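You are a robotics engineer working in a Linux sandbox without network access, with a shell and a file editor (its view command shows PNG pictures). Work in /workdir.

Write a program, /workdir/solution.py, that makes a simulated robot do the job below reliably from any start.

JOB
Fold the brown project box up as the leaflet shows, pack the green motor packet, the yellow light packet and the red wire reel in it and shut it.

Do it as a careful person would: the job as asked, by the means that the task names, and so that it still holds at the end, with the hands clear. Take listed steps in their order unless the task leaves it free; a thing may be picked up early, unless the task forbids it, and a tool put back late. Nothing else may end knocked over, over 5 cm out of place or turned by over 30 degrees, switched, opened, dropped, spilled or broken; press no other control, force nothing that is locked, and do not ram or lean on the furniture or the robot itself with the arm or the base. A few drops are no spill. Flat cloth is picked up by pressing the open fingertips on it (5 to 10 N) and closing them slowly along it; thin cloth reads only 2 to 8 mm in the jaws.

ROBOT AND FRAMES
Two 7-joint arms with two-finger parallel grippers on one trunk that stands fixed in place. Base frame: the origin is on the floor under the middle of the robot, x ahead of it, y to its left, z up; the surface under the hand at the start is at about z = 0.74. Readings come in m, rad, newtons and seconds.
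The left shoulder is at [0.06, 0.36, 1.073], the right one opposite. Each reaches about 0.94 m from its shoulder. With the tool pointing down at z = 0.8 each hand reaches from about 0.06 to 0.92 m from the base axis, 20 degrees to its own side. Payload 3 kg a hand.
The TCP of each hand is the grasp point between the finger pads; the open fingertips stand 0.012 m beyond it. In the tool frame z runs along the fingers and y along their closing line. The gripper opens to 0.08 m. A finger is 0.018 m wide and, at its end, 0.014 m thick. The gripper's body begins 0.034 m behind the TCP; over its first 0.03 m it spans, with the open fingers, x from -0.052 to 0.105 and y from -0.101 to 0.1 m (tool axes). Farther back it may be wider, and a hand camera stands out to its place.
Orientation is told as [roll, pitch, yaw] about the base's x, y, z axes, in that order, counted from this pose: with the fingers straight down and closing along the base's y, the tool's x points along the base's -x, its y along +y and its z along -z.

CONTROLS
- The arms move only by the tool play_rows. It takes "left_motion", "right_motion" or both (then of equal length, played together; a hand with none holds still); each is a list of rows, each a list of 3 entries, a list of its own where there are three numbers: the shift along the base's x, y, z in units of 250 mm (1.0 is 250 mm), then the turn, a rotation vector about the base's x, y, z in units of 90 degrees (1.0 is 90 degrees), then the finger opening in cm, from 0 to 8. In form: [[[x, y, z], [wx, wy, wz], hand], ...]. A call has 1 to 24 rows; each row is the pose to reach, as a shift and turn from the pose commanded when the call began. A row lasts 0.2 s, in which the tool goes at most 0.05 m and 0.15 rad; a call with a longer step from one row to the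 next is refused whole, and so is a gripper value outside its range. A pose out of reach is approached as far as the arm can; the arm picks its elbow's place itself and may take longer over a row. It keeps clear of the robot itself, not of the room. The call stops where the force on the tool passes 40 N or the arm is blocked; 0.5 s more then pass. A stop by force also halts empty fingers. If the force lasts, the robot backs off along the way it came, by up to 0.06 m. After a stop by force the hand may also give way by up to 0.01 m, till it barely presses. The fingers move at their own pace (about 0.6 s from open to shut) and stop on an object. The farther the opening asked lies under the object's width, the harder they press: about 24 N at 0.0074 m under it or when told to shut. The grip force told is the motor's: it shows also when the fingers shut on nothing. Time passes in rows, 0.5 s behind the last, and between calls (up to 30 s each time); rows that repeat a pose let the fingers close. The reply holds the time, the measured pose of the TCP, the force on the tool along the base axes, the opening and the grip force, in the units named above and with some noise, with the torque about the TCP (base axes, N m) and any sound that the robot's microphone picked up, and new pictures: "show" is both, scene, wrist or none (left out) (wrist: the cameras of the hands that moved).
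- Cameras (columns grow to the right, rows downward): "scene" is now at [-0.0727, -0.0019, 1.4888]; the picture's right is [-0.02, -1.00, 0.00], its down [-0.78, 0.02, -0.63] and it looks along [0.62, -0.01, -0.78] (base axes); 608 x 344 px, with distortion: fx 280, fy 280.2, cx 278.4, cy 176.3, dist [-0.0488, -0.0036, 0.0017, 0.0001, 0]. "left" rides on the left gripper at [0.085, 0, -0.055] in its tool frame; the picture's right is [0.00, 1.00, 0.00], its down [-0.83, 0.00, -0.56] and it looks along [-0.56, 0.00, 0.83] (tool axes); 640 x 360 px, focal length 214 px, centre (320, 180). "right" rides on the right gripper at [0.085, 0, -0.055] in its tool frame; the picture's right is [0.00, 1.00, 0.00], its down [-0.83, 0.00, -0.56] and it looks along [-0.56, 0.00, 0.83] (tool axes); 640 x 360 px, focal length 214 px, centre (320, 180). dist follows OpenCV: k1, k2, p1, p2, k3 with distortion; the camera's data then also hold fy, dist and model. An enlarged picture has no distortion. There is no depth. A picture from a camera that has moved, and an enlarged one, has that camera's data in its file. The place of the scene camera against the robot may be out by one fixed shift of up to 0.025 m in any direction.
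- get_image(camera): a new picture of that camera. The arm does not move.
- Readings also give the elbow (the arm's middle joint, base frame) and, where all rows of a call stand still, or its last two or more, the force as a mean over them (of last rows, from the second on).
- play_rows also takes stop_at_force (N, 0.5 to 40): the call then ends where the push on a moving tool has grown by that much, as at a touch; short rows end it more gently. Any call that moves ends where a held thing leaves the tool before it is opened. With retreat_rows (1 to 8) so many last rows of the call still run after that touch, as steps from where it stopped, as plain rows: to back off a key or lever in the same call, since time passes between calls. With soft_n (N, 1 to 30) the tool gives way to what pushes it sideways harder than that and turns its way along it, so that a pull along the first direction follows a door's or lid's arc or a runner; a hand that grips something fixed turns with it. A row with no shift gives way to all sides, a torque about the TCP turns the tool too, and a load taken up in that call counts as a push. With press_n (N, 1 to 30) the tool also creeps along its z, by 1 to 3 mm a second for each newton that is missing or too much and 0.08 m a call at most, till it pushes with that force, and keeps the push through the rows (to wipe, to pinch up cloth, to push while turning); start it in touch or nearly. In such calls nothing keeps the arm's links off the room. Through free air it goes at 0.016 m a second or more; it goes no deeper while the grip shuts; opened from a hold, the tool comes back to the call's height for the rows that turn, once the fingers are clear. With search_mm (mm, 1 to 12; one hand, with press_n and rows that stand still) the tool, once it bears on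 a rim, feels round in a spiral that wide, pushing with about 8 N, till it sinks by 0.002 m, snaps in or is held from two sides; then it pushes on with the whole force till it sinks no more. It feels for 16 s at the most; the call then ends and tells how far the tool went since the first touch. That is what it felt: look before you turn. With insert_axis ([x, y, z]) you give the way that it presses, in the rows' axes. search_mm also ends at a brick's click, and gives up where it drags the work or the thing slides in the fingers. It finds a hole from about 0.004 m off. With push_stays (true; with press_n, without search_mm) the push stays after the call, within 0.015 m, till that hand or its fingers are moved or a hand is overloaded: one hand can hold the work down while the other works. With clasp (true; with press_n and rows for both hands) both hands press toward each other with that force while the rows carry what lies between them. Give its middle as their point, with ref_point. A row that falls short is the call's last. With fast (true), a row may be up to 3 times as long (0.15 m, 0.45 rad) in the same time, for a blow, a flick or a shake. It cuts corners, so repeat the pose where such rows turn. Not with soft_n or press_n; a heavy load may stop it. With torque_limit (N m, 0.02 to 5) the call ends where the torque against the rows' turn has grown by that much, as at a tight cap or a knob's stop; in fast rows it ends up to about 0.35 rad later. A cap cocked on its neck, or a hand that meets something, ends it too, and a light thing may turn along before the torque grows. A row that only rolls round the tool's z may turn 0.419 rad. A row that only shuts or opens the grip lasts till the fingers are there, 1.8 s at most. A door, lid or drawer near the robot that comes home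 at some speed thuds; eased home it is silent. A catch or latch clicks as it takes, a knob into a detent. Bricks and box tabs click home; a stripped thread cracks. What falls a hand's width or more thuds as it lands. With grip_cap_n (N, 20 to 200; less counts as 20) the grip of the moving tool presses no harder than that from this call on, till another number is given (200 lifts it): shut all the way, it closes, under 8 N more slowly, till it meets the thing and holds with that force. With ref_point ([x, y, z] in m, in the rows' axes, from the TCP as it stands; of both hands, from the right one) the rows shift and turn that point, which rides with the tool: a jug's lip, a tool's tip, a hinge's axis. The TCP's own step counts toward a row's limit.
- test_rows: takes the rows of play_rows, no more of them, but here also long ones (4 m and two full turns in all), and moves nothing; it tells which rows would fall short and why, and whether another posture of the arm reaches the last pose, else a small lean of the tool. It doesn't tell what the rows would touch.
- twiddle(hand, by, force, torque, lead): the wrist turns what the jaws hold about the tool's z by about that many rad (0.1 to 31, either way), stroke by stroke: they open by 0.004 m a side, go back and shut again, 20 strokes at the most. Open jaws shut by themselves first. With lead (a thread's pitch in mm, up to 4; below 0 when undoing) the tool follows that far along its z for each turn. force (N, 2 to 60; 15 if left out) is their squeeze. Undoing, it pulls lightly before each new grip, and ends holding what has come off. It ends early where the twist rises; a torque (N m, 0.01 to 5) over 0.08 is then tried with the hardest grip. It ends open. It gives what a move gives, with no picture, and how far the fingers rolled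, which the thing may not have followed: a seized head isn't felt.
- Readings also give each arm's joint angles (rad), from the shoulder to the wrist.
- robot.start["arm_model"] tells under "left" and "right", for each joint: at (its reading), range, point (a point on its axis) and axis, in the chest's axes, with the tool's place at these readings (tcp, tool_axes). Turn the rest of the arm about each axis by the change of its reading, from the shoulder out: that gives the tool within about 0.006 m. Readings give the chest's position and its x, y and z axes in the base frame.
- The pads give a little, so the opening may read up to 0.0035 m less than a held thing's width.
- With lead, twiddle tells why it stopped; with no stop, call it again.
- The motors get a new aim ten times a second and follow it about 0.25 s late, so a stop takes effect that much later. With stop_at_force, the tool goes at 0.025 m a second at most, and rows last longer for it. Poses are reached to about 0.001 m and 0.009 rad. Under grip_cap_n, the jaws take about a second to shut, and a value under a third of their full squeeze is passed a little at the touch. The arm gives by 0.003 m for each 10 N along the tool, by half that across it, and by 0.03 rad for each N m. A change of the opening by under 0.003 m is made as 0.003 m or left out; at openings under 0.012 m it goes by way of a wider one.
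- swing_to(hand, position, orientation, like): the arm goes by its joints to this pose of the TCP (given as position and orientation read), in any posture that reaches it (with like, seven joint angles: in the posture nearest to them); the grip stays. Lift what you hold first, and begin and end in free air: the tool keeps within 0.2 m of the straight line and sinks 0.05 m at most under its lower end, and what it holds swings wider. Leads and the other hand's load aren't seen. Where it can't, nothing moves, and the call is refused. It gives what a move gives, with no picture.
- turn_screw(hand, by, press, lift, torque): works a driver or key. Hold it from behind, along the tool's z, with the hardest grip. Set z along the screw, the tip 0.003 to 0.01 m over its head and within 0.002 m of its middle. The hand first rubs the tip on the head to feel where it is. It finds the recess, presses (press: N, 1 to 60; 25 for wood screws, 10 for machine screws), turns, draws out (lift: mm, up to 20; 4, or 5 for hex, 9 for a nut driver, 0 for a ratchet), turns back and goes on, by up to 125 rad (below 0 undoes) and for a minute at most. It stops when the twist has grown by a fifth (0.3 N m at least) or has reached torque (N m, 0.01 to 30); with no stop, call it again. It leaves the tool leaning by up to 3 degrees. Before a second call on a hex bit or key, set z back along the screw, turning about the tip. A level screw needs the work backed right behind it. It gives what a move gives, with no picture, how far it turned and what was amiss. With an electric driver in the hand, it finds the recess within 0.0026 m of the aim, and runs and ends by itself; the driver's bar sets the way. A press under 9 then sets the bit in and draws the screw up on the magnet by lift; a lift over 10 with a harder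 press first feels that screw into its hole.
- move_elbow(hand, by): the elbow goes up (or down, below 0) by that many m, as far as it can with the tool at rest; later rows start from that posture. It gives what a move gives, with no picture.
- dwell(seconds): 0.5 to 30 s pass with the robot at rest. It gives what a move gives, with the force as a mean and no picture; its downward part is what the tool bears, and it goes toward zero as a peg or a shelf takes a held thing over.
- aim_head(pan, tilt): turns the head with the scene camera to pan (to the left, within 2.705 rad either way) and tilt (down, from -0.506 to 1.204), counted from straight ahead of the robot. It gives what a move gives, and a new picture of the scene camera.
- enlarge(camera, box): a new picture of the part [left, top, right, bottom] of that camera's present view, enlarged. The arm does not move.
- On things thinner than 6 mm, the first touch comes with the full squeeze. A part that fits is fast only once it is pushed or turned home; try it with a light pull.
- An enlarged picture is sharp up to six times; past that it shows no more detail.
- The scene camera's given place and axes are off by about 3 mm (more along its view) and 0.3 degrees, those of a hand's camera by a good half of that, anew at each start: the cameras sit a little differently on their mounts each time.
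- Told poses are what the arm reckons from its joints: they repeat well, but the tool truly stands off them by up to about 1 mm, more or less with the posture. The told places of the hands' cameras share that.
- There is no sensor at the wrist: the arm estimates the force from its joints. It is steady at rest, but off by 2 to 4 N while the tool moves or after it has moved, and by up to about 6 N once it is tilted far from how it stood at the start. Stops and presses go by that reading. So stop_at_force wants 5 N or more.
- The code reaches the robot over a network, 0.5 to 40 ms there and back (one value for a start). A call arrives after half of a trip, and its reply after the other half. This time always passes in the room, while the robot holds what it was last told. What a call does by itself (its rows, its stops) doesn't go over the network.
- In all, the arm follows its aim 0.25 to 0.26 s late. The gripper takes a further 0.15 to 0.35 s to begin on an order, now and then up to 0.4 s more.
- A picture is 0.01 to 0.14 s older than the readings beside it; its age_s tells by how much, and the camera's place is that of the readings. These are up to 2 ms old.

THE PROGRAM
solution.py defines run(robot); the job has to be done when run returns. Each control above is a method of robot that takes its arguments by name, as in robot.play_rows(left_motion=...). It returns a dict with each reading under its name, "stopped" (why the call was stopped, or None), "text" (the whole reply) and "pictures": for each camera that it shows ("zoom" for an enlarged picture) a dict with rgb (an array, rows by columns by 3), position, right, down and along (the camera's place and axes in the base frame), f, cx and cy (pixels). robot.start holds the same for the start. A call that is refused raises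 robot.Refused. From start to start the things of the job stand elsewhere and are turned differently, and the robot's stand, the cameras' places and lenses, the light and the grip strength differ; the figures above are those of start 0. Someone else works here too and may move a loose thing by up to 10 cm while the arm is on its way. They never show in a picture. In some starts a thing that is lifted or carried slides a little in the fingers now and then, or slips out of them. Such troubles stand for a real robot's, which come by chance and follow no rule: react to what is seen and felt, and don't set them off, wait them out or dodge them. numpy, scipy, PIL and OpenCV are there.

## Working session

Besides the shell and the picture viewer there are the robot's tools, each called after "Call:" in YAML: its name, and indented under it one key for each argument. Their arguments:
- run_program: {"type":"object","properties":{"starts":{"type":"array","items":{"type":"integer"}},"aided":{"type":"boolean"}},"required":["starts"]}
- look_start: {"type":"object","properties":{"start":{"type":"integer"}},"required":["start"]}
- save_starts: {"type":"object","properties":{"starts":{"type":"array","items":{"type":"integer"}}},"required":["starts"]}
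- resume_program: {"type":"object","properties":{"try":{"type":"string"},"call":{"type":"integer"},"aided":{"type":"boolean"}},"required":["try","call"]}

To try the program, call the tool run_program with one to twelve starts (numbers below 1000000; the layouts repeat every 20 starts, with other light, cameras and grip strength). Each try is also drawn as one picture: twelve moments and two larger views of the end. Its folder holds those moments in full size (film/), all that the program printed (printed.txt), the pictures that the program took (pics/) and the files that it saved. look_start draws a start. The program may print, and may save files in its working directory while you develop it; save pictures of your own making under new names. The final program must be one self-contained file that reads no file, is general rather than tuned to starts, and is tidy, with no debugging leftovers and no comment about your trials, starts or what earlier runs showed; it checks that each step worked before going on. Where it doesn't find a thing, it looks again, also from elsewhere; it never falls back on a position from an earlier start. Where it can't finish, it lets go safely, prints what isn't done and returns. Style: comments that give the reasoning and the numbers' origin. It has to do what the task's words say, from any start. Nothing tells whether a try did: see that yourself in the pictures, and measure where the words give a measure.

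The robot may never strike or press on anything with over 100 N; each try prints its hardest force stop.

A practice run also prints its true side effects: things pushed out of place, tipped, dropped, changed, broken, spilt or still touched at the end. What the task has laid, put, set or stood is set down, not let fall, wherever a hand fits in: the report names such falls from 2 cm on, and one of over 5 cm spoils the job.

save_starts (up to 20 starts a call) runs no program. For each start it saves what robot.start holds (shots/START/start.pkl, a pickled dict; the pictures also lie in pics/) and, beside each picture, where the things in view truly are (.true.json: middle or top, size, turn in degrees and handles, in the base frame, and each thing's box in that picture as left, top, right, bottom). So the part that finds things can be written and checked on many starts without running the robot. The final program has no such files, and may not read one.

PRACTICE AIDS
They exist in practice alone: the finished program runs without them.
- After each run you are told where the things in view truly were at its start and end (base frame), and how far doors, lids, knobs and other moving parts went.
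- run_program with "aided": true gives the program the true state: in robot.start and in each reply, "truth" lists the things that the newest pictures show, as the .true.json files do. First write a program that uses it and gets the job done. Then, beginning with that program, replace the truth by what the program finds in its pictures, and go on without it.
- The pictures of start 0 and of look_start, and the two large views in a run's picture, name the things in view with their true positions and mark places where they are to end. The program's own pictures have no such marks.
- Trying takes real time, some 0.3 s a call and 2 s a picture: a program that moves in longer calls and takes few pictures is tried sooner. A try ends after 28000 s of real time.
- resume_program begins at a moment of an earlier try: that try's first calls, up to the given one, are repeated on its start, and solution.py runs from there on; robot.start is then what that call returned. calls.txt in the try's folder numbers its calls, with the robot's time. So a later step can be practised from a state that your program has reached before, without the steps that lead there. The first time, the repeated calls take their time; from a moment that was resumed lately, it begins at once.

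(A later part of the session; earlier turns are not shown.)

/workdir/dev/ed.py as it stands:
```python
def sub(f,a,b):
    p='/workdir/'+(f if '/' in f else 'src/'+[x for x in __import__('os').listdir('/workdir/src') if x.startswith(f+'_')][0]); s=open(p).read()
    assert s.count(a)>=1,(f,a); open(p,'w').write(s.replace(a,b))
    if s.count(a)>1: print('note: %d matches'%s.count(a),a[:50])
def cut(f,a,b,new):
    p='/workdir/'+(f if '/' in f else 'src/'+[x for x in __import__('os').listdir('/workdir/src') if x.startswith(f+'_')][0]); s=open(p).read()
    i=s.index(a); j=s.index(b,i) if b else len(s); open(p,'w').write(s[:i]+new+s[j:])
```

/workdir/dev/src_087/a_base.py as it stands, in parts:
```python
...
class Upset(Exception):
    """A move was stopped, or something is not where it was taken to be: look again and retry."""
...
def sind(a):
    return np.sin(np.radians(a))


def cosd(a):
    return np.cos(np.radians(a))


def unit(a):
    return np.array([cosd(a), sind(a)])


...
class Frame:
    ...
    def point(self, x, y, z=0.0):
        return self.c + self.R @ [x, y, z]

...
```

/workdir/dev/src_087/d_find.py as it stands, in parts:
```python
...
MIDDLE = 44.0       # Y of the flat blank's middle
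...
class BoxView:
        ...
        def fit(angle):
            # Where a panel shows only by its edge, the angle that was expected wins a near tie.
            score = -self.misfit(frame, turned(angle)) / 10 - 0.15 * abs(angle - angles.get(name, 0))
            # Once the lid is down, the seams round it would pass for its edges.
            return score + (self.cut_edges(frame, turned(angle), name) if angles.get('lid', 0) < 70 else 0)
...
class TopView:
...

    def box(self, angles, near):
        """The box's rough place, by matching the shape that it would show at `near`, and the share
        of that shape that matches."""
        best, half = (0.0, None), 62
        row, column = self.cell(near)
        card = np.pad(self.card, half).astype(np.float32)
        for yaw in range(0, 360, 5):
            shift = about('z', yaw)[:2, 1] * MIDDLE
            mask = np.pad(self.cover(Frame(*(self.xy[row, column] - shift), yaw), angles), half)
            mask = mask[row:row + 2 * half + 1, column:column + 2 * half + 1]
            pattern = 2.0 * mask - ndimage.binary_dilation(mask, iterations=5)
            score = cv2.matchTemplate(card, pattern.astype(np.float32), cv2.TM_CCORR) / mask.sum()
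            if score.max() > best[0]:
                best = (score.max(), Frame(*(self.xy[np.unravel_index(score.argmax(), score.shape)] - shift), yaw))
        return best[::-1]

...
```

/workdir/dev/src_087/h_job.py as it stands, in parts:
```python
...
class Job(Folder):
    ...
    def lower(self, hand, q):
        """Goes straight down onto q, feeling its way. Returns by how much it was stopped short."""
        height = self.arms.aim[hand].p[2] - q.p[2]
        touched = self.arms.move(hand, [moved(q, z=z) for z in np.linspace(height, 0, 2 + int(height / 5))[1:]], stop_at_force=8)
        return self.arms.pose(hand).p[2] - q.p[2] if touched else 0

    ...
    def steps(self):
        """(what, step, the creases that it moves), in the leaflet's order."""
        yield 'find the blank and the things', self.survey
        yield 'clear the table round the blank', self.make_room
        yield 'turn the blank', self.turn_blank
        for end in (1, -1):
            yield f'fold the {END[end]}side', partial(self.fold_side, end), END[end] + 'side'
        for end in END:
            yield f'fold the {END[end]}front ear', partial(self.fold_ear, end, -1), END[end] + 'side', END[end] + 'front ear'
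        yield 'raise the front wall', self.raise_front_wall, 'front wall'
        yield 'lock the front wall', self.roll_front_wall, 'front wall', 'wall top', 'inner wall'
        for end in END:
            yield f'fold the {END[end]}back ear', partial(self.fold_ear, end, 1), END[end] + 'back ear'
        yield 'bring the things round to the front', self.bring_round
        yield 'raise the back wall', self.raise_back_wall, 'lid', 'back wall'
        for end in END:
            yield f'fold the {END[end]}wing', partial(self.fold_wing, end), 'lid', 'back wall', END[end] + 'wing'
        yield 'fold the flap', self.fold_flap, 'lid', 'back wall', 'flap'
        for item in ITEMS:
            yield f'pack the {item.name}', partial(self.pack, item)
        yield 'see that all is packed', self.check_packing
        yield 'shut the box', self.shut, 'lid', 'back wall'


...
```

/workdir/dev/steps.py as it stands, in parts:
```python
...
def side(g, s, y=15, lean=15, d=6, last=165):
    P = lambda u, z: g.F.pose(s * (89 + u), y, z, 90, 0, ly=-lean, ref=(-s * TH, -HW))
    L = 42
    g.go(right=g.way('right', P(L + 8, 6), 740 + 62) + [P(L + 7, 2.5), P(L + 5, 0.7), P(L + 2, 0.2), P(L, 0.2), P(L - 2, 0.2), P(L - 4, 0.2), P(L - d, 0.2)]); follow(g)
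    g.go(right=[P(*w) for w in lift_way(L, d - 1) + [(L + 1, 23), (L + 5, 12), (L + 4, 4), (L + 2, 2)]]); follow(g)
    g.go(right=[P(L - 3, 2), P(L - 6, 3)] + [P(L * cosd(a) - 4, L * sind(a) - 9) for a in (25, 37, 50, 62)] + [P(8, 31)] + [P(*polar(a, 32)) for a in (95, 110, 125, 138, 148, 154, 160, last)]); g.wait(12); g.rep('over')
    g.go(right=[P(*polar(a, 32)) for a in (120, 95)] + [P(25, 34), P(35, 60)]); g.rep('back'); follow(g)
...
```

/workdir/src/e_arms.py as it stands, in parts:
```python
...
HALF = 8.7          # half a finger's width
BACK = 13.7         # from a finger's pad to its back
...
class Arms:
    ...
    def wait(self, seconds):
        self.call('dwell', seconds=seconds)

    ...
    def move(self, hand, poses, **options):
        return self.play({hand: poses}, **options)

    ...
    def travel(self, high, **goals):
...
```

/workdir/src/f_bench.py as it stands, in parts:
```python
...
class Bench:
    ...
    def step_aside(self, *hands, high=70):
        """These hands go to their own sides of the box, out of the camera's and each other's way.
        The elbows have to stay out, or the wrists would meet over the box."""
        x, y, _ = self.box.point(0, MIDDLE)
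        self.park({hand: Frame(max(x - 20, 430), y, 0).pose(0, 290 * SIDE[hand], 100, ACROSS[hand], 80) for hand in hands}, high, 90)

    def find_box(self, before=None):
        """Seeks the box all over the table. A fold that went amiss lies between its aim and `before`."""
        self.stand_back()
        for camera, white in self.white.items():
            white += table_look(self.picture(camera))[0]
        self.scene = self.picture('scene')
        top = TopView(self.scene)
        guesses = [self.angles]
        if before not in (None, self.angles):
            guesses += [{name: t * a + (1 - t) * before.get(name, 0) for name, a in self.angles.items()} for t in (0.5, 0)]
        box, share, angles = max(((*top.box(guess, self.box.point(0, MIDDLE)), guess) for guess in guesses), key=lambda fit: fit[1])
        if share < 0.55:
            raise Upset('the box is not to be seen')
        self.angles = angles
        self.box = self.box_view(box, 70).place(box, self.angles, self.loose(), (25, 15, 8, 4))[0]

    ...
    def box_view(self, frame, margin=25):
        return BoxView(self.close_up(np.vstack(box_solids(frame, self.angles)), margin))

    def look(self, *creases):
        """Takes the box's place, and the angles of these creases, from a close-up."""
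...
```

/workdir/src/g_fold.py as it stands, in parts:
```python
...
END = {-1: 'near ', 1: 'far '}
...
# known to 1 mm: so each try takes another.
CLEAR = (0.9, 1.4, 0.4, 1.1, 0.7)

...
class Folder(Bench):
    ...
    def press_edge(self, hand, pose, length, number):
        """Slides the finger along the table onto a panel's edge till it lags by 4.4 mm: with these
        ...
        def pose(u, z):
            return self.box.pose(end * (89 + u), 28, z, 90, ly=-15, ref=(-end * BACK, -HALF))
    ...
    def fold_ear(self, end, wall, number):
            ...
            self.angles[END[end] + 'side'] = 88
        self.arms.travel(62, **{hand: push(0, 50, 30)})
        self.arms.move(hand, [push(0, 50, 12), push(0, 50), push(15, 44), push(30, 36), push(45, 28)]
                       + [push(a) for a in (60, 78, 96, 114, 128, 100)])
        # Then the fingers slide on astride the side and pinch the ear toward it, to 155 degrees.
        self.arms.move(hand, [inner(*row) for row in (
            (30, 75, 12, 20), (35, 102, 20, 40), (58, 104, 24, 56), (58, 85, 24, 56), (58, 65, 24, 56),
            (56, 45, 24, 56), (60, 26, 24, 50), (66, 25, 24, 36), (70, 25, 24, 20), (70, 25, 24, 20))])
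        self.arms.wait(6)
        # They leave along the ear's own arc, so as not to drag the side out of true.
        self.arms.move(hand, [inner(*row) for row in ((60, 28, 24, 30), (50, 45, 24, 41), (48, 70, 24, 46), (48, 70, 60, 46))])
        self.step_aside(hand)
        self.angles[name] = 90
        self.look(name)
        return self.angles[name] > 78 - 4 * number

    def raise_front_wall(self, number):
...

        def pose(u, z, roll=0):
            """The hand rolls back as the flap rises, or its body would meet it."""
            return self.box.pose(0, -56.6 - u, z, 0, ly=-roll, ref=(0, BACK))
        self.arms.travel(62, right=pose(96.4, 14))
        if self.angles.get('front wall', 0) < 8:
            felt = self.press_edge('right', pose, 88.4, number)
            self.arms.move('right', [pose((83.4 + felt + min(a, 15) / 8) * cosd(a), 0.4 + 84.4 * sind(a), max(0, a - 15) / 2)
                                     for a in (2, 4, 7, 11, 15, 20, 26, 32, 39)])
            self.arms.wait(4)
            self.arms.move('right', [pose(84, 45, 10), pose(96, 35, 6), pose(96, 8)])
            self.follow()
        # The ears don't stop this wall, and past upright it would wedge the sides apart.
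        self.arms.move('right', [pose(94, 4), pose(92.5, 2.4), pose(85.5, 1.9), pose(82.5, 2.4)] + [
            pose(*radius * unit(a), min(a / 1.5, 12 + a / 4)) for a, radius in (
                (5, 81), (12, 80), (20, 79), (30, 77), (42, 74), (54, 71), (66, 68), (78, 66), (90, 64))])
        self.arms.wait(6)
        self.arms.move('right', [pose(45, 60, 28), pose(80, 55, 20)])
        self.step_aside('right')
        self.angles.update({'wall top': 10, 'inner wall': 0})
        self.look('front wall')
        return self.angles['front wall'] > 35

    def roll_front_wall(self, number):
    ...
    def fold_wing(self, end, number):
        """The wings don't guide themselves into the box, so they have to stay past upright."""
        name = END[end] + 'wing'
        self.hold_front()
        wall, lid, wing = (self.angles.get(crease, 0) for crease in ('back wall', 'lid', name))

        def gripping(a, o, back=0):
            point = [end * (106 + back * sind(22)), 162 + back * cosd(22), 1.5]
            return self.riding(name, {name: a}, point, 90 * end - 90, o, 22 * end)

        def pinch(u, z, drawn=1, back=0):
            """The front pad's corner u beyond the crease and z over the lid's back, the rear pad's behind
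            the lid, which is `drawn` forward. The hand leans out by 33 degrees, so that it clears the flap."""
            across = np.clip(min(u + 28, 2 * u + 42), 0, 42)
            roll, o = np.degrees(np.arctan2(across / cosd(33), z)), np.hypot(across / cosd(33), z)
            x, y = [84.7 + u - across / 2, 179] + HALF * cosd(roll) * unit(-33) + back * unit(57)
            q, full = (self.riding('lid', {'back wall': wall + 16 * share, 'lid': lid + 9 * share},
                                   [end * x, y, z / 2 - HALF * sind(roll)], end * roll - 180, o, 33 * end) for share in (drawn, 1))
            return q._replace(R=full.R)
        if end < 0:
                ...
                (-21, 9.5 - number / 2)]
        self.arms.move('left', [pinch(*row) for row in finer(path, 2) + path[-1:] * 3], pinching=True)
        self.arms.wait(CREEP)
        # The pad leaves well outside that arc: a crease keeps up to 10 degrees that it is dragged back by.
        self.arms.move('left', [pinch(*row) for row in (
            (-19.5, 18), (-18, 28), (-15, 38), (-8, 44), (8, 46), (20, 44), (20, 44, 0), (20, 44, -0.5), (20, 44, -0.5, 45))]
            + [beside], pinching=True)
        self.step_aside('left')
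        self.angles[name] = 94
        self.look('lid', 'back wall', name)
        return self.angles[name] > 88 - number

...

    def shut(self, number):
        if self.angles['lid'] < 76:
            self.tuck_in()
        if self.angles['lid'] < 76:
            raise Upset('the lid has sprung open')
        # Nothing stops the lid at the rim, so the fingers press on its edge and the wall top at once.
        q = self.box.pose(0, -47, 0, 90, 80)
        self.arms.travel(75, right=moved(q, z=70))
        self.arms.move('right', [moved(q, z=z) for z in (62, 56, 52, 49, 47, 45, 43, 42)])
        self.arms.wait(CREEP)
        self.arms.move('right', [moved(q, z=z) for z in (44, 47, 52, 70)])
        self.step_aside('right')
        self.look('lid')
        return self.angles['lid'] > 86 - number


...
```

```bash
cd /workdir; cat > /tmp/p.py <<'E'
exec(open('/workdir/dev/ed.py').read())
sub('g','''        self.angles[name] = 94
        self.look('lid', 'back wall', name)
        return self.angles[name] > 88 - number''','''        self.angles[name] = 96
        self.look('lid', 'back wall', name)
        # Seen from the robot, the far wing seems to stand some 3 degrees farther in than it does.
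        return self.angles[name] > 91.5 + 1.5 * end - 1.5 * number''')
E
python3 /tmp/p.py; cat dev/s1.py; python3 dev/s1.py 087 | cut -c1-200; python3 dev/s1.py 084 | cut -c1-200; W=200 dev/lg 087 11 "== raise the front" | sed 's/ l\[.*//' | head -30;  W=200 dev/lg 087 1029 "== raise the front" "== lock" | sed 's/ l\[.*//' | head -40
```

```text
import glob,re,sys
for f in sorted(sum([glob.glob('/workdir/runs/%s*/log.txt'%a) for a in sys.argv[1:]],[])):
    L=open(f).read().split('\n'); step=''; out=[]
    for i,l in enumerate(L):
        if '==' in l: step=l
        m=re.search(r'edge felt (\S+) l (\S+) o\d+ F(\S+) r (\S+) o\d+ F(\S+)',l)
        if m:
            k='fS' if 'far side' in step else 'nS' if 'near side' in step else 'FW' if 'front wall' in step else 'BW'
            n=[x for x in L[i+1:i+6] if re.match(r'#\d+ t\d+     l',x)]
            if not n: continue
            a=lambda x,k=k: (re.search(r' %s(-?\d+)'%k,x) or [0,'0'])[1]
            p,F=(m[2],m[3]) if k=='BW' else (m[4],m[5])
            out.append('%s %4s %-10s F%-9s %s'%(k,m[1],p,F,a(n[0]) if k[1]=='S' else a(n[0])+'>'+a(n[min(2,len(n)-1)])))
    if out: print(f.split('/')[-2][:3]+'_'+f.split('/')[-2][9:].ljust(4),' | '.join(o.ljust(36) for o in out))
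087_1002 fS  0.0 144,35,5   F13,2,0    16     | nS  0.0 -145,36,3  F-8,-2,0   13     | FW  1.6 -1,-160,1  F1,-13,0   24>8   | BW  0.0 1,250,0    F1,14,-1   0>0   
087_1003 fS  0.0 145,34,5   F10,0,-2   5      | nS -2.5 -145,36,3  F-11,-3,0  15     | FW  1.3 1,-160,1   F1,-11,-5  24>7   | BW  0.0 2,251,1    F-3,11,1   0>0   
087_1029 fS  0.0 144,35,5   F10,-2,-3  17     | nS  0.0 -145,36,3  F-9,-5,2   14     | FW  2.9 1,-160,2   F3,-6,-1   0>0    | FW  2.7 1,-159,2   F1,-5,0    28>10  | BW  0.0 2,250,1    F0,14,0    0>0  
087_11   fS  0.0 145,36,5   F9,-2,2    4      | nS -1.3 -144,36,3  F-11,-3,2  14     | FW  2.2 1,-161,1   F-1,-10,0  2>2   
087_12   fS -1.2 144,36,5   F10,-3,1   6      | nS -1.3 -144,36,3  F-10,-2,5  15     | FW  0.0 1,-159,1   F0,-13,1   23>7   | BW  0.0 0,250,1    F-3,11,2   0>0   
087_16   fS  0.0 145,33,5   F10,-1,0   17     | nS -1.6 -144,36,3  F-9,-4,2   14     | FW  1.6 1,-160,1   F2,-12,0   25>8   | BW  0.0 2,250,1    F0,10,-1   0>0   
087_17   fS  0.0 144,35,4   F10,0,1    17     | nS -2.6 -144,35,3  F-12,-3,4  15     | FW  0.0 -1,-161,1  F1,-11,1   24>7   | BW  0.0 2,250,1    F-2,12,1   0>0   
087_18   fS  0.0 145,34,5   F10,-1,0   17     | nS -1.7 -144,35,3  F-9,-4,4   14     | FW  1.8 0,-161,1   F0,-9,0    24>8   | BW  0.0 -3,250,1   F-1,12,2   0>0   
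084_11   fS  0.0 144,36,5   F8,-1,2    7      | nS -1.3 -144,36,3  F-9,-2,4   14     | FW  1.5 2,-161,1   F-1,-9,1   4>4    | BW  0.0 1,250,1    F0,13,0    0>0   
084_12   fS  0.0 144,33,5   F9,-1,2    17     | nS  0.0 -144,36,3  F-10,-3,5  14     | FW  1.4 2,-159,1   F-1,-12,1  24>8   | BW  0.0 -1,250,1   F-2,11,0   0>0   
084_13   fS  0.0 144,36,5   F10,0,-1   17     | nS -2.5 -145,36,3  F-9,-3,3   14     | FW  1.9 1,-160,2   F2,-10,1   25>8   | BW  0.0 -2,250,1   F-2,9,1    0>0   
084_14   fS  0.0 145,33,5   F13,1,-1   17     | nS -1.7 -144,34,3  F-6,-4,1   16     | FW  1.5 0,-160,1   F5,-10,0   25>8   | BW  0.0 2,250,1    F0,10,-1   0>0   
084_8    fS  0.0 144,35,4   F9,-2,1    17     | nS  0.0 -145,33,3  F-8,-3,2   14     | FW  0.0 -1,-160,1  F-1,-10,1  24>7   | BW  0.0 -1,249,1   F-3,11,2   0>0   
084_9    fS  0.0 144,37,4   F11,-1,0   17     | nS -1.8 -145,36,3  F-10,-3,1  14     | FW  1.8 3,-161,1   F3,-8,2    25>8   | BW  0.0 -1,250,1   F1,8,1     0>0   
#107 t202 == raise the front wall
#108 t204     l -1,101,18 o80 F-2,1,-2 r -17,-248,100 o80 F-2,0,1 nS89 nFE93 nBE-13 fS87 fFE91 fBE-10
#109 t206     l 3,19,19 o80 F-1,1,-1 r -17,-248,100 o80 F-3,0,1 nS89 nFE93 nBE-13 fS87 fFE91 fBE-10
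#110 t206 look box 500,-84 y0.7 e[ 1.  -1.2] 0.7 sh0.70 mis717  | 
#111 t209     l 1,20,5 o80 F-5,5,19 r -17,-248,100 o80 F-2,0,1 nS89 nFE93 nBE-13 fS87 fFE91 fBE-10
#112 t209 look box 500,-84 y0.7 e[ 1.2 -1.2] 0.7 sh0.70 mis703  | 
#113 t213     l 2,20,5 o80 F-4,5,19 r 3,-168,15 o0 F-1,1,2 nS89 nFE93 nBE-13 fS87 fFE91 fBE-10
#114 t216     l 2,20,5 o80 F-4,6,20 r 1,-160,1 o0 F-1,-12,2 nS89 nFE93 nBE-13 fS87 fFE91 fBE-10
#115 t216     l 2,20,5 o80 F-4,6,20 r 1,-161,1 o0 F-1,-10,0 nS89 nFE93 nBE-13 fS87 fFE91 fBE-10
#115 t216 edge felt 2.2 l 2,20,5 o80 F-4,6,20 r 1,-161,1 o0 F-1,-10,0
#116 t219     l 2,20,5 o80 F-3,6,19 r 3,-140,51 o0 F0,0,1 FW2 nS89 nFE93 nBE-13 fS87 fFE91 fBE-10
#117 t223     l 1,20,5 o80 F-3,5,19 r 2,-139,51 o0 F0,0,2 FW2 nS89 nFE93 nBE-13 fS87 fFE91 fBE-10
#118 t224     l 1,20,5 o80 F-3,3,20 r 3,-168,8 o0 F-1,1,0 FW2 nS89 nFE93 nBE-13 fS87 fFE91 fBE-10
#119 t228     l 2,20,5 o80 F-4,8,20 r 1,-71,56 o0 F4,-4,3 FW14 WT89 IW18 nS89 nFE93 nBE-13 fS87 fFE91 fBE-10
#120 t234     l 2,20,5 o80 F-4,6,19 r 1,-72,56 o0 F3,-4,2 FW14 WT91 IW17 nS89 nFE93 nBE-13 fS87 fFE91 fBE-10
#121 t236     l 1,20,5 o80 F-3,6,19 r 3,-153,50 o0 F1,0,2 FW4 WT52 IW8 nS89 nFE93 nBE-13 fS87 fFE91 fBE-10
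#122 t240     l 2,20,5 o80 F-3,4,19 r -19,-248,100 o80 F-2,1,1 FW4 WT52 IW8 nS89 nFE93 nBE-13 fS87 fFE91 fBE-10
#123 t240 look box 501,-83 y0.6 e[ 1.4 -1.4] 0.6 sh0.55 mis2447 FW=0/4 | FW4 WT52 IW8 nS89 nFE93 nBE-13 fS87 fFE91 fBE-10
#123 t240 ! raise the front wall: the box is not where it was.
#124 t242     l 2,20,5 o80 F-2,4,19 r -20,-249,110 o80 F-1,1,1 FW4 WT52 IW8 nS89 nFE93 nBE-13 fS87 fFE91 fBE-10
#125 t245     l 2,19,110 o80 F-2,3,-2 r -20,-249,110 o80 F-1,1,0 FW4 WT52 IW8 nS89 nFE93 nBE-13 fS87 fFE91 fBE-10
#126 t249     l -50,482,230 o80 F0,0,0 r -50,-317,230 o80 F0,0,1 FW4 WT52 IW8 nS89 nFE93 nBE-13 fS87 fFE91 fBE-10
#132 t249 look box 501,-83 y0.6 e[ 1.4 -0.7] 0.6 sh0.76 mis1697 FW=5/4 | FW4 WT52 IW8 nS89 nFE93 nBE-13 fS87 fFE91 fBE-10
#133 t255     l 1,20,19 o80 F-2,0,0 r -51,-318,230 o80 F1,0,0 FW4 WT52 IW8 nS89 nFE93 nBE-13 fS87 fFE91 fBE-10
#134 t255 look box 501,-83 y0.6 e[ 1.4 -0.7] 0.6 sh0.54 mis2552  | 
#134 t255 ! raise the front wall: the box is not where it was.
#135 t257     l 2,20,110 o80 F-2,1,-2 r -50,-318,229 o80 F1,-3,2 FW4 WT52 IW8 nS89 nFE93 nBE-13 fS87 fFE91 fBE-10
#136 t259     l 2,20,110 o80 F-2,1,-1 r -51,-318,239 o80 F0,-2,0 FW4 WT52 IW8 nS89 nFE93 nBE-13 fS87 fFE91 fBE-10
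#137 t263     l -50,482,230 o80 F-1,1,1 r -50,-318,230 o80 F0,-1,2 FW4 WT52 IW8 nS89 nFE93 nBE-13 fS87 fFE91 fBE-10
#143 t263 look box 501,-83 y0.6 e[ 1.5 -0.7] 0.6 sh0.74 mis1695 FW=4/4 | FW4 WT52 IW8 nS89 nFE93 nBE-13 fS87 fFE91 fBE-10
#128 t222 == raise the front wall
#129 t224     l 0,105,17 o80 F1,2,-2 r -13,-247,100 o80 F2,2,-1 nS89 nFE91 nBE-14 fS88 fFE90 fBE-11
#130 t226     l 1,20,19 o80 F0,1,0 r -13,-247,100 o80 F2,1,0 nS89 nFE91 nBE-14 fS88 fFE90 fBE-11
#131 t226 look box 530,-40 y-1.0 e[ 1.6 -0.4] -0.0 sh0.74 mis818  | 
#132 t229     l 2,23,5 o80 F-5,5,22 r -14,-246,100 o80 F2,1,0 nS89 nFE91 nBE-14 fS88 fFE90 fBE-11
#133 t229 look box 530,-41 y-1.0 e[1.7 0.4] -0.0 sh0.71 mis763  | 
#134 t234     l 1,22,5 o80 F-4,5,22 r 1,-167,14 o0 F2,2,-1 nS89 nFE91 nBE-14 fS88 fFE90 fBE-11
#135 t236     l 1,22,5 o80 F-4,6,22 r 1,-160,2 o0 F3,-11,-1 nS89 nFE91 nBE-14 fS88 fFE90 fBE-11
#136 t237     l 1,22,6 o80 F-4,6,22 r 1,-160,2 o0 F3,-6,-1 nS89 nFE91 nBE-14 fS88 fFE90 fBE-11
#136 t237 edge felt 2.9 l 1,22,6 o80 F-4,6,22 r 1,-160,2 o0 F3,-6,-1
#137 t240     l 1,22,6 o80 F-3,5,22 r 0,-139,51 o0 F1,3,-2 nS89 nFE91 nBE-14 fS88 fFE90 fBE-11
#138 t244     l 1,22,6 o80 F-3,5,21 r 1,-139,51 o0 F1,2,-2 nS89 nFE91 nBE-14 fS88 fFE90 fBE-11
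#139 t246     l 1,22,6 o80 F-2,4,21 r 1,-168,8 o0 F2,1,0 nS89 nFE91 nBE-14 fS88 fFE90 fBE-11
#140 t249     l 2,22,6 o80 F-2,6,21 r 1,-68,57 o0 F-1,2,-2 nS89 nFE91 nBE-14 fS88 fFE90 fBE-11
#141 t255     l 2,22,6 o80 F-2,5,21 r 1,-69,57 o0 F0,1,-2 nS89 nFE91 nBE-14 fS88 fFE90 fBE-11
#142 t257     l 2,22,6 o80 F-2,5,21 r 1,-150,52 o0 F1,1,-1 nS89 nFE91 nBE-14 fS88 fFE90 fBE-11
#143 t260     l 2,22,6 o80 F-1,4,21 r -13,-247,101 o80 F0,1,-2 nS89 nFE91 nBE-14 fS88 fFE90 fBE-11
#144 t260 look box 531,-40 y-1.1 e[ 1.5 -0.2] -0.1 sh0.71 mis813 FW=0/1 | nS89 nFE91 nBE-14 fS88 fFE90 fBE-11
#144 t260 PRINT Not yet able to raise the front wall.
#145 t265     l 1,22,5 o80 F-2,4,21 r 0,-167,15 o0 F2,0,-1 nS89 nFE91 nBE-14 fS88 fFE90 fBE-11
#146 t268     l 1,22,5 o80 F-1,5,21 r 1,-159,1 o0 F0,-10,1 nS89 nFE91 nBE-14 fS88 fFE90 fBE-11
#147 t269     l 1,22,5 o80 F-1,5,21 r 1,-159,2 o0 F1,-5,0 nS89 nFE91 nBE-14 fS88 fFE90 fBE-11
#147 t269 edge felt 2.7 l 1,22,5 o80 F-1,5,21 r 1,-159,2 o0 F1,-5,0
#148 t271     l 1,22,5 o80 F-1,5,21 r 0,-140,51 o0 F1,-3,0 FW28 WT11 IW9 nS89 nFE91 nBE-14 fS88 fFE90 fBE-11
#149 t275     l 1,22,5 o80 F-1,5,21 r 0,-140,52 o0 F1,-3,0 FW28 WT11 IW9 nS89 nFE91 nBE-14 fS88 fFE90 fBE-11
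#150 t277     l 1,22,5 o80 F-1,6,21 r 1,-167,9 o0 F2,1,-1 FW10 nS89 nFE91 nBE-14 fS88 fFE90 fBE-11
#151 t280     l 1,22,5 o80 F-1,5,19 r 0,-70,57 o0 F1,0,0 FW86 WT5 IW4 nS89 nFE91 nBE-14 fS88 fFE90 fBE-11
#152 t286     l 1,22,5 o80 F-1,5,20 r 0,-69,57 o0 F1,1,0 FW87 WT5 IW4 nS89 nFE91 nBE-14 fS88 fFE90 fBE-11
#153 t288     l 1,22,5 o80 F0,5,19 r 0,-150,52 o0 F1,0,-1 FW48 nS89 nFE91 nBE-14 fS88 fFE90 fBE-11
#154 t292     l 1,22,5 o80 F-1,5,20 r -15,-247,101 o80 F-1,2,-1 FW48 nS89 nFE91 nBE-14 fS88 fFE90 fBE-11
#155 t292 look box 531,-40 y-0.9 e[0.9 0.5] 0.1 sh0.70 mis806 FW=44/48 | FW48 nS89 nFE91 nBE-14 fS88 fFE90 fBE-11
#155 t292 == lock the front wall
```

```bash
cd /workdir; cat > /tmp/p.py <<'E'
exec(open('/workdir/dev/ed.py').read())
cut('g','''        def pose(u, z, roll=0):
            """The hand rolls back as the flap rises''','''        self.arms.wait(6)
        self.arms.move('right', [pose(45, 60, 28)''','''        def pose(u, z, roll=0):
            return self.box.pose(0, -56.6 - u, z, 0, ly=-roll, ref=(0, BACK))
        if self.angles.get('front wall', 0) < 7:
            self.arms.travel(62, right=pose(96.4, 14))
            felt = self.press_edge('right', pose, 88.4, number)
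            # The hand rolls back as fast as the things on the table allow, so that the edge lies on the finger's back.
            self.arms.move('right', [pose((83 + felt + a / 16) * cosd(a), 0.4 + 84.4 * sind(a), min(1.8 * a, 11 + a / 2.5))
                                     for a in (2, 4, 7, 11, 15, 20, 26, 32, 38, 43)])
            self.arms.wait(4)
            self.arms.move('right', [pose(84, 48, 20), pose(100, 45, 12)])
            self.step_aside('right')
            self.angles['front wall'] = 10
            self.look('front wall')
            # The second push takes the edge 10 mm up the finger's back. It would crumple a flap that lies lower.
            if self.angles['front wall'] < 7:
                return False
        self.arms.travel(62, right=pose(96.4, 14))
        # The ears don't stop this wall, and past upright it would wedge the sides apart.
        self.arms.move('right', [pose(94, 4), pose(92.5, 2.4), pose(85.5, 1.9), pose(82.5, 2.4)] + [
            pose(*radius * unit(a), min(a / 1.5, 12 + a / 4)) for a, radius in (
                (5, 81), (12, 80), (20, 79), (30, 77), (42, 74), (54, 71), (66, 68), (78, 66), (90, 64))])
''')
sub('g','CLEAR = (0.9, 1.4, 0.4, 1.1, 0.7)','CLEAR = (0.8, 0.3, 1.3, 0.0, 0.6)')
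sub('h',"self.raise_front_wall, 'front wall'\n","self.raise_front_wall, 'front wall', 'wall top'\n")
sub('d','''    def box(self, angles, near):
        """The box's rough place, by matching the shape that it would show at `near`, and the share
        of that shape that matches."""
        best, half = (0.0, None), 62
''','''    def box(self, angles, near, within):
        """The box's rough place within that distance of `near`, by matching the shape that it would
        show there, and the share of that shape that matches."""
        best, half, allowed = (0.0, None), 62, np.linalg.norm(self.xy - near[:2], axis=2) < within
''')
sub('d',"score = cv2.matchTemplate(card, pattern.astype(np.float32), cv2.TM_CCORR) / mask.sum()","score = allowed * cv2.matchTemplate(card, pattern.astype(np.float32), cv2.TM_CCORR) / mask.sum()")
cut('f','''        box, share, angles = max(''','''        self.angles = angles
        self.box = self.box_view(box, 70)''','''        # Half folded, the box looks like other brown things: but it can't have been moved by much over 100 mm.
        box, share, angles = max(((*top.box(guess, self.box.point(0, MIDDLE), 170 if guess else np.inf), guess) for guess in guesses),
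                                 key=lambda fit: fit[1])
        if share < 0.55:
            raise Upset('the box is not to be seen')
''')
E
python3 /tmp/p.py; W=200 dev/lg 087 16 "== shut" | sed 's/ l\[.*//' | head -24; ls runs/087_start16/pics | tail -32 | tr '\n' ' '; cat src/b_view.py | head -30
```

```text
#351 t654 == shut the box
#352 t657     l -21,335,101 o80 F0,2,0 r -20,-246,100 o80 F0,0,-2 BW46 Li15 Fp54 nBE90 nW92 fBE90 fW86
#353 t659     l -21,334,101 o80 F-1,1,-1 r 1,-49,65 o80 F1,-1,0 BW46 Li15 Fp54 nBE90 nW92 fBE90 fW86
#354 t659 look box 486,-90 y0.5 e[-0.2  0.2] 0.5 sh0.84 mis231  | 
#355 t662     l -21,334,101 o80 F-1,1,-1 r 0,-49,52 o79 F-3,-1,26 BW46 Li15 Fp54 nBE90 nW92 fBE90 fW86
#356 t662 look box 486,-89 y0.4 e[-0.2  0.7] 0.4 sh0.85 mis197  | 
#357 t666     l -20,253,75 o62 F1,-2,1 r 0,-49,52 o79 F-2,-1,26 BW45 Li15 Fp54 nBE90 nW92 fBE90 fW86
#358 t671 MOVED red wire reel [0.486, -0.059, 0.753] [0.485, -0.079, 0.753]
#358 t671 STOP row 22 (right hand): passed its limit at 40 N (the readings are from after th l -19,57,68 o62 F1,1,0 r -2,-33,51 o80 F2,0,0
#358 t671     l -19,57,68 o62 F1,1,0 r -2,-33,51 o80 F2,0,0 BW90 Li36 Fp59 nBE92 nW92 fBE92 fW86
#358 t671 ! shut the box: row 22 (right hand): passed its limit at 40 N the measured one.
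#359 t673 MOVED brown project box [0.487, -0.108, 0.741] [0.496, -0.164, 0.741]
#359 t673 MOVED green motor packet [0.525, -0.119, 0.753] [0.534, -0.169, 0.753]
#359 t673 MOVED yellow light packet [0.45, -0.121, 0.752] [0.461, -0.18, 0.752]
#359 t673     l -10,115,110 o74 F1,-2,0 r -4,23,51 o80 F0,-1,-1 BW68 Li23 Fp55 nBE90 nW92 fBE90 fW86
#360 t676     l -10,114,109 o74 F2,-1,0 r -4,22,110 o80 F1,0,-1 BW68 Li23 Fp54 nBE90 nW92 fBE90 fW85
#361 t680     l 63,562,230 o80 F0,1,-1 r -90,-223,230 o80 F2,-1,-2 BW68 Li23 Fp54 nBE90 nW92 fBE90 fW85
#367 t680 look box 378,544 y89.6 e[ 19.5 718.1] 78.6 sh0.00 mis2731 Li=12/23 BW=49/68 | BW68 Li23 Fp54 nBE90 nW92 fBE90 fW85
#367 t680 ! shut the box: the box is not where it was.
#368 t684     l 63,561,240 o80 F0,2,0 r -90,-223,230 o80 F2,0,-1 BW68 Li23 Fp54 nBE90 nW92 fBE90 fW85
#369 t686     l 63,561,240 o80 F0,2,0 r -91,-224,241 o80 F1,0,0 BW68 Li23 Fp54 nBE90 nW92 fBE90 fW85
#370 t687     l 62,562,230 o80 F-1,1,1 r -90,-223,230 o80 F2,0,-1 BW68 Li23 Fp54 nBE90 nW92 fBE90 fW85
#376 t687 look box 379,522 y87.9 e[ 16.7 696.7] 76.9 sh0.04 mis2048 Li=12/23 BW=49/68 | BW68 Li23 Fp54 nBE90 nW92 fBE90 fW85
#376 t687 ! shut the box: the box is not where it was.
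418_scene.json 418_scene.png 419_zoom.json 419_zoom.png 420_zoom.json 420_zoom.png 424_scene.json 424_scene.png 425_left.json 425_left.png 426_right.json 426_right.png 427_scene.json 427_scene.png 428_zoom.json 428_zoom.png 429_zoom.json 429_zoom.png 433_scene.json 433_scene.png 434_left.json 434_left.png 435_right.json 435_right.png 436_scene.json 436_scene.png 437_zoom.json 437_zoom.png 438_zoom.json 438_zoom.png 442_zoom.json 442_zoom.png # ---------------------------------------------------------------- pictures

class View:
    """A picture with its camera. `fix` corrects the camera's mount: a shift and a turn (rad) in
    its own axes. Hues are log(red / green) and log(green / blue), less the table's, `white`."""

    def __init__(self, picture, fix, white):
        self.picture, self.fix = picture, fix
        rgb = picture['rgb'].astype(np.float32)
        self.axes = np.array([picture['right'], picture['down'], picture['along']])
        self.place = 1000 * np.array(picture['position'])
        # Ratios of the channels don't change with shade, and a colour cast only shifts their logs.
        red, green, blue = np.log(cv2.GaussianBlur(rgb, (0, 0), 0.8) + 4).transpose(2, 0, 1)
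        self.hue = np.dstack([red - green, green - blue]) - np.float32(white)
        self.brown = self.hue.sum(2)
        self.light = np.log(rgb.mean(2) + 4)

    def project(self, points, fix=None):
        fix = self.fix if fix is None else fix
        d = ((points - self.place) @ self.axes.T - fix[:3]) @ matrix(fix[3:])
        xy = d[..., :2] / np.maximum(d[..., 2:], 1.0)
        k1, k2, p1, p2, _ = self.picture.get('dist', np.zeros(5))
        x, y = np.moveaxis(np.clip(xy, -2, 2), -1, 0)
        r2 = x * x + y * y
        xy = xy * (1 + k1 * r2 + k2 * r2 * r2)[..., None] + np.stack(
            [2 * p1 * x * y + p2 * (r2 + 2 * x * x), p1 * (r2 + 2 * y * y) + 2 * p2 * x * y], -1)
        return self.picture['f'] * xy + [self.picture['cx'] - 0.5, self.picture['cy'] - 0.5]

    def on_plane(self, uv, z):
        """The point at height z that shows at this pixel."""
```

```bash
cd /workdir; cat > /tmp/p.py <<'E'
exec(open('/workdir/dev/ed.py').read())
sub('g','''        wall, lid, wing = (self.angles.get(crease, 0) for crease in ('back wall', 'lid', name))
''','''        wall, lid, wing = (self.angles.get(crease, 0) for crease in ('back wall', 'lid', name))
        upright = np.clip((90 - wall - lid) / 25, 0.2, 1)
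''')
sub('g','''            the lid, which is `drawn` forward. The hand leans out''','''            the lid, which is `drawn` upright. The hand leans out''')
sub('g','''                                   [end * x, y, z / 2 - HALF * sind(roll)], end * roll - 180, o, 33 * end) for share in (drawn, 1))''',
'''                                   [end * x, y, z / 2 - HALF * sind(roll)], end * roll - 180, o, 33 * end)
                       for share in (min(drawn, upright), upright))''')
sub('g','''    def shut(self, number):
''','''    def shut(self, number):
        if number and self.angles['back wall'] + self.angles['lid'] < 100:
            # What stops the lid this early is a wing that has come down on a side.
            for end in END:
                self.fold_wing(end, number)
''')
E
python3 /tmp/p.py; dev/build "from=087_start16:shut" v=1
```

```text
/workdir/runs/087_start16/state_351_shut_the_box.b64
1635 lines
```

Call:
resume_program:
  try: "087_start16"
  call: 351
  aided: true

```text
start 16: the program ran to its end; ended at 863 s after 85 calls; force stops 1, the hardest at 40 N; side effects: none; picture: runs/091_start16/film.png
truly, at the start (base frame, m): brown project box middle [0.428, -0.052, 0.741], turned -81.0 degrees; green motor packet middle [0.332, 0.134, 0.75], turned -93.0 degrees; brown project box inside top [0.43, -0.051, 0.743], turned -81.0 degrees; yellow light packet middle [0.48, 0.144, 0.749], turned 69.0 degrees; red wire reel middle [0.433, -0.294, 0.75], turned 100.0 degrees; brown project box right back ear middle [0.522, -0.148, 0.741], turned to 0.0 degrees (shut 90.0, open 0.0); brown project box right side middle [0.445, -0.161, 0.741], turned to 0.0 degrees (shut 90.0, open 0.0); brown project box right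 lid wing middle [0.595, -0.126, 0.741], turned to 0.0 degrees (shut 90.0, open 0.0); brown project box right front ear middle [0.366, -0.173, 0.741], turned to -0.0 degrees (shut 90.0, open 0.0); brown project box left lid wing middle [0.564, 0.071, 0.741], turned to 0.0 degrees (shut 90.0, open 0.0); brown project box back wall middle [0.505, -0.039, 0.741], turned to -0.0 degrees (shut 90.0, open 0.0); brown project box left back ear middle [0.487, 0.07, 0.741], turned to 0.0 degrees (shut 90.0, open 0.0); brown project box lid middle [0.577, -0.028, 0.741], turned to -0.0 degrees (shut 90.0, open 0.0); brown project box front wall middle [0.351, -0.064, 0.741], turned to -0.0 degrees (shut 90.0, open 0.0); brown project box wall top middle [0.326, -0.068, 0.741], turned to -0.0 degrees (shut 90.0, open 0.0); brown project box lid flap middle [0.645, -0.017, 0.741], turned to 0.0 degrees (shut 90.0, open 0.0)
truly, at the end (base frame, m): brown project box middle [0.488, -0.132, 0.741], turned 4.0 degrees; deck spacer middle [0.436, 0.47, 0.766], turned 90.0 degrees; deck spacer middle [0.436, 0.52, 0.766], turned 90.0 degrees; brass thumb nut middle [0.376, 0.47, 0.754], turned 90.0 degrees; brass thumb nut middle [0.376, 0.52, 0.754], turned 90.0 degrees; rover battery middle [0.316, 0.477, 0.755], turned -90.0 degrees; rover parts board middle [0.371, 0.545, 0.752], turned -90.0 degrees; rover deck middle [0.556, 0.556, 0.763], turned 0.0 degrees; brown project box wall top middle [0.492, -0.186, 0.784], turned to 93.6 degrees (shut 90.0, open 0.0); rover battery middle [0.316, 0.545, 0.755], turned -90.0 degrees; deck rest middle [0.556, 0.555, 0.748], turned -90.0 degrees; brown project box front wall middle [0.492, -0.189, 0.763], turned to 89.3 degrees (shut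 90.0, open 0.0); brown project box inner wall middle [0.491, -0.182, 0.763], turned to 85.5 degrees (shut 90.0, open 0.0); brown project box lid flap middle [0.491, -0.177, 0.767], turned to 86.3 degrees (shut 90.0, open 0.0); brown project box lid middle [0.487, -0.125, 0.784], turned to 93.1 degrees (shut 90.0, open 0.0); brown project box left lid wing middle [0.405, -0.134, 0.769], turned to 96.0 degrees (shut 90.0, open 0.0)
truly, parts that move: brown project box right back ear turns from 90 (shut) to 0 (open) degrees: 0 at the start, 0 to 119.1 on the way, 89.3 at the end; brown project box right side turns from 90 (shut) to 0 (open) degrees: 0 at the start, 0 to 91.7 on the way, 89.6 at the end; brown project box right lid wing turns from 90 (shut) to 0 (open) degrees: 0 at the start, 0 to 164.2 on the way, 94.3 at the end; brown project box right front ear turns from 90 (shut) to 0 (open) degrees: -0 at the start, -0 to -0 on the way, -0 at the end; brown project box left lid wing turns from 90 (shut) to 0 (open) degrees: 0 at the start, 0 to 162 on the way, 96 at the end; brown project box back wall turns from 90 (shut) to 0 (open) degrees: -0 at the start, -0 to 91.8 on the way, 87.1 at the end; brown project box left back ear turns from 90 (shut) to 0 (open) degrees: 0 at the start, 0 to 117.7 on the way, 89.3 at the end; brown project box lid turns from 90 (shut) to 0 (open) degrees: -0 at the start, -0 to 93.1 on the way, 93.1 at the end
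While trying to shut the box: stopped in row 20 (left hand): the force on the tool passed its limit at 40 N (the readings are from after the stop); the commanded pose is now the measured one.
```

```bash
cd /workdir; W=170 dev/lg 091 16 "== shut" | sed 's/ l\[.*//; s/nBE9[0-2] //; s/fBE9[0-2] //' | head -90
```

```text
#351 t654 == shut the box
#352 t657     l -20,335,100 o80 F0,1,0 r -20,-246,99 o80 F1,0,-1 BW46 Li15 Fp54 nW92 fW86 
#353 t659     l -20,335,100 o80 F-1,2,0 r 1,-49,66 o80 F0,-1,-2 BW46 Li15 Fp54 nW92 fW86 
#354 t659 look box 486,-90 y0.5 e[-0.2  0.3] 0.5 sh0.84 mis227  | 
#355 t662     l -20,335,100 o80 F0,2,0 r 0,-49,52 o79 F-3,-2,26 BW46 Li15 Fp54 nW92 fW86 
#356 t662 look box 486,-90 y0.4 e[-0.2  0.3] 0.4 sh0.85 mis185  | 
#357 t666     l -24,252,74 o62 F1,-2,1 r 0,-49,52 o79 F-2,-2,26 BW45 Li15 Fp54 nW92 fW86 
#358 t671     l -22,39,68 o62 F-3,17,21 r 0,-51,52 o80 F0,-9,25 BW91 Li43 Fp54 nBE101 nW92 fBE102 fW84 
#359 t676     l -22,41,66 o61 F0,15,16 r 0,-50,52 o80 F1,-11,25 BW92 Li43 Fp54 nBE118 nW92 fBE119 fW77 
#360 t678     l -21,47,63 o63 F-1,0,11 r -3,-79,69 o80 F0,-1,-2 BW91 Li43 Fp54 nBE109 nW92 fBE109 fW76 
#361 t680     l -21,47,63 o63 F-1,0,11 r 34,-98,96 o80 F1,0,-2 BW91 Li43 Fp54 nBE106 nW92 fBE106 fW76 
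#362 t680 look box 487,-104 y1.3 e[-0.3 -0.2] -0.7 sh0.51 mis850  | 
#363 t680     l -21,47,63 o63 F-1,0,11 r 35,-68,97 o80 F1,-1,-1 BW91 Li44 Fp54 nBE104 nW92 fBE104 fW76 
#364 t685 STOP row 20 (left hand): passed its limit at 40 N (the readings are from after the l -20,51,60 o76 F1,0,4 r 35,-32,54 o80 F1,-3,-2
#364 t685     l -20,51,60 o76 F1,0,4 r 35,-32,54 o80 F1,-3,-2 BW89 Li44 Fp84 nW92 fW75 
#364 t685 ! shut the box: row 20 (left hand): passed its limit at 40 N the measured one.
#365 t688     l -19,50,109 o80 F0,-1,-1 r 35,-32,54 o80 F1,-1,3 BW88 Li45 Fp83 nW92 fW75 
#366 t691     l -20,49,109 o80 F0,0,-1 r 35,-32,110 o80 F1,0,-2 BW83 Li34 Fp55 nW92 fW75 
#367 t695     l -10,523,229 o80 F1,1,-1 r -51,-275,230 o80 F1,0,-2 BW83 Li34 Fp55 nW92 fW75 
#373 t695 look box 487,-122 y2.5 e[-0.  -0.4] -0.5 sh0.92 mis216 Li=22/34 BW=52/83 | BW83 Li34 Fp55 nW92 fW75
#374 t700     l -10,523,229 o80 F0,0,-1 r -1,-46,65 o80 F1,-1,-1 BW50 Li24 Fp55 nW92 fW75 
#375 t700 look box 487,-122 y2.5 e[-0.1 -0.3] -0.5 sh0.83 mis234  | 
#376 t702     l -10,522,230 o80 F0,1,-1 r -1,-45,50 o80 F-3,-2,21 BW50 Li24 Fp55 nW92 fW75 
#377 t702 look box 487,-122 y2.6 e[0.  0.4] -0.4 sh0.85 mis273  | 
#378 t705     l -5,334,99 o80 F0,1,0 r -1,-46,51 o80 F-3,-2,23 BW50 Li24 Fp55 nW92 fW75 
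#380 t708     l -139,201,125 o50 F-1,2,-1 r 0,-46,51 o80 F-3,-2,22 BW50 Li24 Fp55 nW92 fW75 
#381 t714     l -98,75,114 o61 F1,2,0 r 0,-46,51 o80 F-1,0,23 BW60 Li27 Fp55 nW92 fW75 
#382 t714     l -97,69,115 o61 F0,1,-1 r 0,-46,51 o80 F-1,0,23 BW63 Li27 Fp55 nW92 fW75 
#383 t719     l -72,74,114 o9 F-1,0,0 r -1,-46,51 o80 F0,-1,22 BW62 Li27 Fp55 nW162 fW75 
#384 t731     l -71,74,114 o9 F-1,0,0 r -1,-46,51 o80 F0,-1,22 BW62 Li27 Fp55 nW162 fW75 
#385 t736     l -128,171,131 o50 F-1,2,0 r -1,-46,51 o80 F0,-1,21 BW50 Li24 Fp55 nW97 fW75 
#386 t738     l -139,201,124 o50 F0,1,-1 r -1,-46,51 o80 F-1,-1,22 IW86 BW50 Li24 Fp55 nW97 fW75 
#387 t741     l -6,335,100 o80 F0,0,-2 r -1,-46,51 o80 F0,0,21 IW86 BW50 Li24 Fp55 nW97 fW75 
#388 t743     l 139,515,239 o80 F0,2,0 r -1,-46,51 o80 F0,0,22 IW86 BW50 Li24 Fp55 nW97 fW75 
#393 t750     l -6,335,100 o80 F0,1,-1 r 0,-46,51 o80 F-1,0,21 IW86 BW50 Li24 Fp55 nW97 fW75 
#394 t750 look box 488,-122 y2.4 e[-0.2 -0.1] -0.6 sh0.81 mis230 Li=22/24 BW=52/50 nW=96/97 | IW86 BW50 Li24 Fp55 nW97 fW75
#395 t754     l 142,199,125 o50 F0,0,-1 r 0,-46,51 o80 F-1,0,21 IW86 BW50 Li24 Fp55 nW97 fW75 
#396 t757     l 99,67,117 o61 F1,1,0 r 0,-46,51 o80 F0,0,21 IW86 BW63 Li27 Fp55 nW97 fW75 
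#397 t762     l 72,73,115 o9 F1,0,-1 r 0,-46,51 o80 F0,-1,22 IW86 BW62 Li28 Fp55 nW97 fW164 
#398 t773     l 72,73,115 o9 F1,1,-1 r 0,-46,51 o80 F0,-1,21 IW86 BW62 Li28 Fp55 nW97 fW164 
#399 t779     l 142,199,125 o50 F-1,0,-1 r 0,-46,51 o80 F1,-1,21 IW86 BW50 Li24 Fp55 nW97 fW96 
#400 t781     l -4,334,99 o80 F0,1,-1 r 0,-46,51 o80 F0,-1,20 IW86 BW50 Li24 Fp55 nW97 fW96 
#401 t781 look box 488,-122 y2.5 e[-0.2 -0.2] -0.5 sh0.84 mis258 Li=22/24 BW=52/50 fW=98/96 | IW86 BW50 Li24 Fp55 nW97 fW96
#402 t784     l -5,334,99 o80 F-1,1,-1 r 0,-46,51 o80 F0,0,20 IW86 BW50 Li24 Fp55 nW97 fW96 
#403 t786     l -5,334,99 o80 F-1,1,-1 r -2,-46,62 o80 F1,-1,-2 IW86 BW50 Li24 Fp55 nW97 fW96 
#404 t787     l -5,334,99 o80 F-2,1,-2 r -1,-49,67 o80 F1,-1,-1 IW86 BW50 Li24 Fp55 nW97 fW96 
#405 t787 look box 488,-122 y2.5 e[-0.2 -0.4] -0.5 sh0.87 mis236  | 
#406 t790     l -5,334,99 o80 F-2,1,-1 r 1,-49,52 o80 F1,0,23 IW86 BW50 Li24 Fp55 nW97 fW96 
#407 t790 look box 488,-123 y2.5 e[ 0.1 -0.5] -0.5 sh0.86 mis260  | 
#408 t794     l -20,251,74 o62 F2,-1,1 r 1,-49,52 o80 F1,0,22 IW86 BW50 Li24 Fp55 nW97 fW96 
#409 t799     l -21,33,59 o62 F1,1,0 r 1,-48,52 o80 F2,0,22 WT94 IW86 BW91 Li57 Fp55 nW97 fW96 
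#410 t804     l -21,33,59 o62 F1,1,0 r 1,-48,52 o80 F2,0,22 WT94 IW86 BW91 Li57 Fp55 nW97 fW96 
#411 t806     l -20,36,59 o62 F1,0,0 r -5,-89,69 o80 F1,0,-1 WT94 IW86 BW91 Li54 Fp55 nW97 fW96 
#412 t807     l -20,37,59 o62 F1,-1,0 r 34,-104,97 o80 F1,0,-2 WT94 IW86 BW91 Li54 Fp55 nW97 fW96 
#413 t807 look box 488,-128 y3.6 e[-0.  -0.8] -0.4 sh0.65 mis136  | 
#414 t808     l -20,38,59 o62 F1,-1,1 r 36,-66,97 o80 F0,-1,-2 WT94 IW86 BW91 Li53 Fp55 nW97 fW96 
#415 t813     l -21,35,39 o63 F1,3,6 r 36,-49,51 o79 F2,-5,-2 WT94 IW86 BW86 Li81 Fp106 nBE89 nW96 fW95 
#416 t814     l -21,35,38 o63 F2,2,6 r 36,-51,51 o79 F2,-5,-1 WT94 IW86 BW86 Li82 Fp99 nBE89 nW96 fW95 
#417 t816     l -20,35,37 o62 F2,0,4 r 36,-148,72 o80 F1,0,0 WT94 IW86 BW86 Li83 Fp92 nBE89 nW96 fBE89 fW94 
#418 t818     l -21,35,35 o62 F0,0,1 r 32,-147,72 o80 F1,1,-1 WT94 IW86 BW87 Fp90 nBE89 nW96 fBE89 fW94 
#419 t824     l -20,36,35 o62 F0,-1,0 r 33,-146,72 o80 F1,0,-1 WT94 IW86 BW87 Fp90 nBE89 nW96 fBE89 fW94 
#420 t826     l -19,55,80 o62 F1,-1,0 r 33,-147,71 o80 F1,0,-1 WT94 IW86 BW87 Fp90 nBE89 nW96 fBE89 fW94 
#421 t830     l 7,340,101 o80 F0,1,0 r -44,-237,100 o80 F0,-1,-3 WT94 IW86 BW87 Fp90 nBE89 nW96 fBE89 fW94 
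#422 t833     l 158,521,240 o80 F0,1,-1 r -44,-237,100 o80 F0,-1,-2 WT94 IW86 BW87 Fp90 nBE89 nW96 fBE89 fW94 
#427 t840     l 7,340,100 o80 F0,0,-2 r -44,-237,100 o80 F-1,0,-2 WT94 IW86 BW87 Fp90 nBE89 nW96 fBE89 fW94 
#428 t840 look box 487,-133 y4.4 e[-0.6  0.3] -0.6 sh0.98 mis4 Li=89/89 | WT94 IW86 BW87 Fp90 nBE89 nW96 fBE89 fW94
#429 t843     l 7,341,100 o80 F0,1,-1 r -1,-45,69 o80 F1,0,-2 WT94 IW86 BW87 Fp90 nBE89 nW96 fBE89 fW94 
#430 t845     l 7,339,100 o80 F0,1,-1 r -1,-47,46 o80 F-1,-3,9 WT94 IW86 BW87 Fp86 nBE89 nW96 fBE89 fW94 
#431 t856     l 7,339,100 o80 F0,1,-1 r 0,-46,46 o80 F0,-2,9 WT94 IW86 BW87 Fp86 nBE89 nW96 fBE89 fW94 
#432 t858     l 1,339,100 o80 F1,1,-1 r 0,-47,69 o80 F1,-1,-2 WT94 IW86 BW87 Fp86 nBE89 nW96 fBE89 fW94 
#433 t860     l 1,339,100 o80 F1,1,1 r -41,-244,100 o80 F1,-1,-2 WT94 IW86 BW87 Fp86 nBE89 nW96 fBE89 fW94 
#434 t860 look box 487,-132 y4.3 e[-0.7 -0.4] 0.3 sh0.94 mis0 Li=90/93 | WT94 IW86 BW87 Fp86 nBE89 nW96 fBE89 fW94
#435 t863     l -1,533,230 o80 F0,1,-1 r -56,-264,230 o80 F2,0,-2 WT94 IW86 BW87 Fp86 nBE89 nW96 fBE89 fW94 
#436 t863 FINAL box 487,-132 y4.3 e[-0.7 -0.4] 0.3 WT94 IW86 BW87 Fp86 nBE89 nW96 fBE89 fW94 [('37,-14,13', 0), ('-38,-14,12', 0), ('-1,32,13', 0)]
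```

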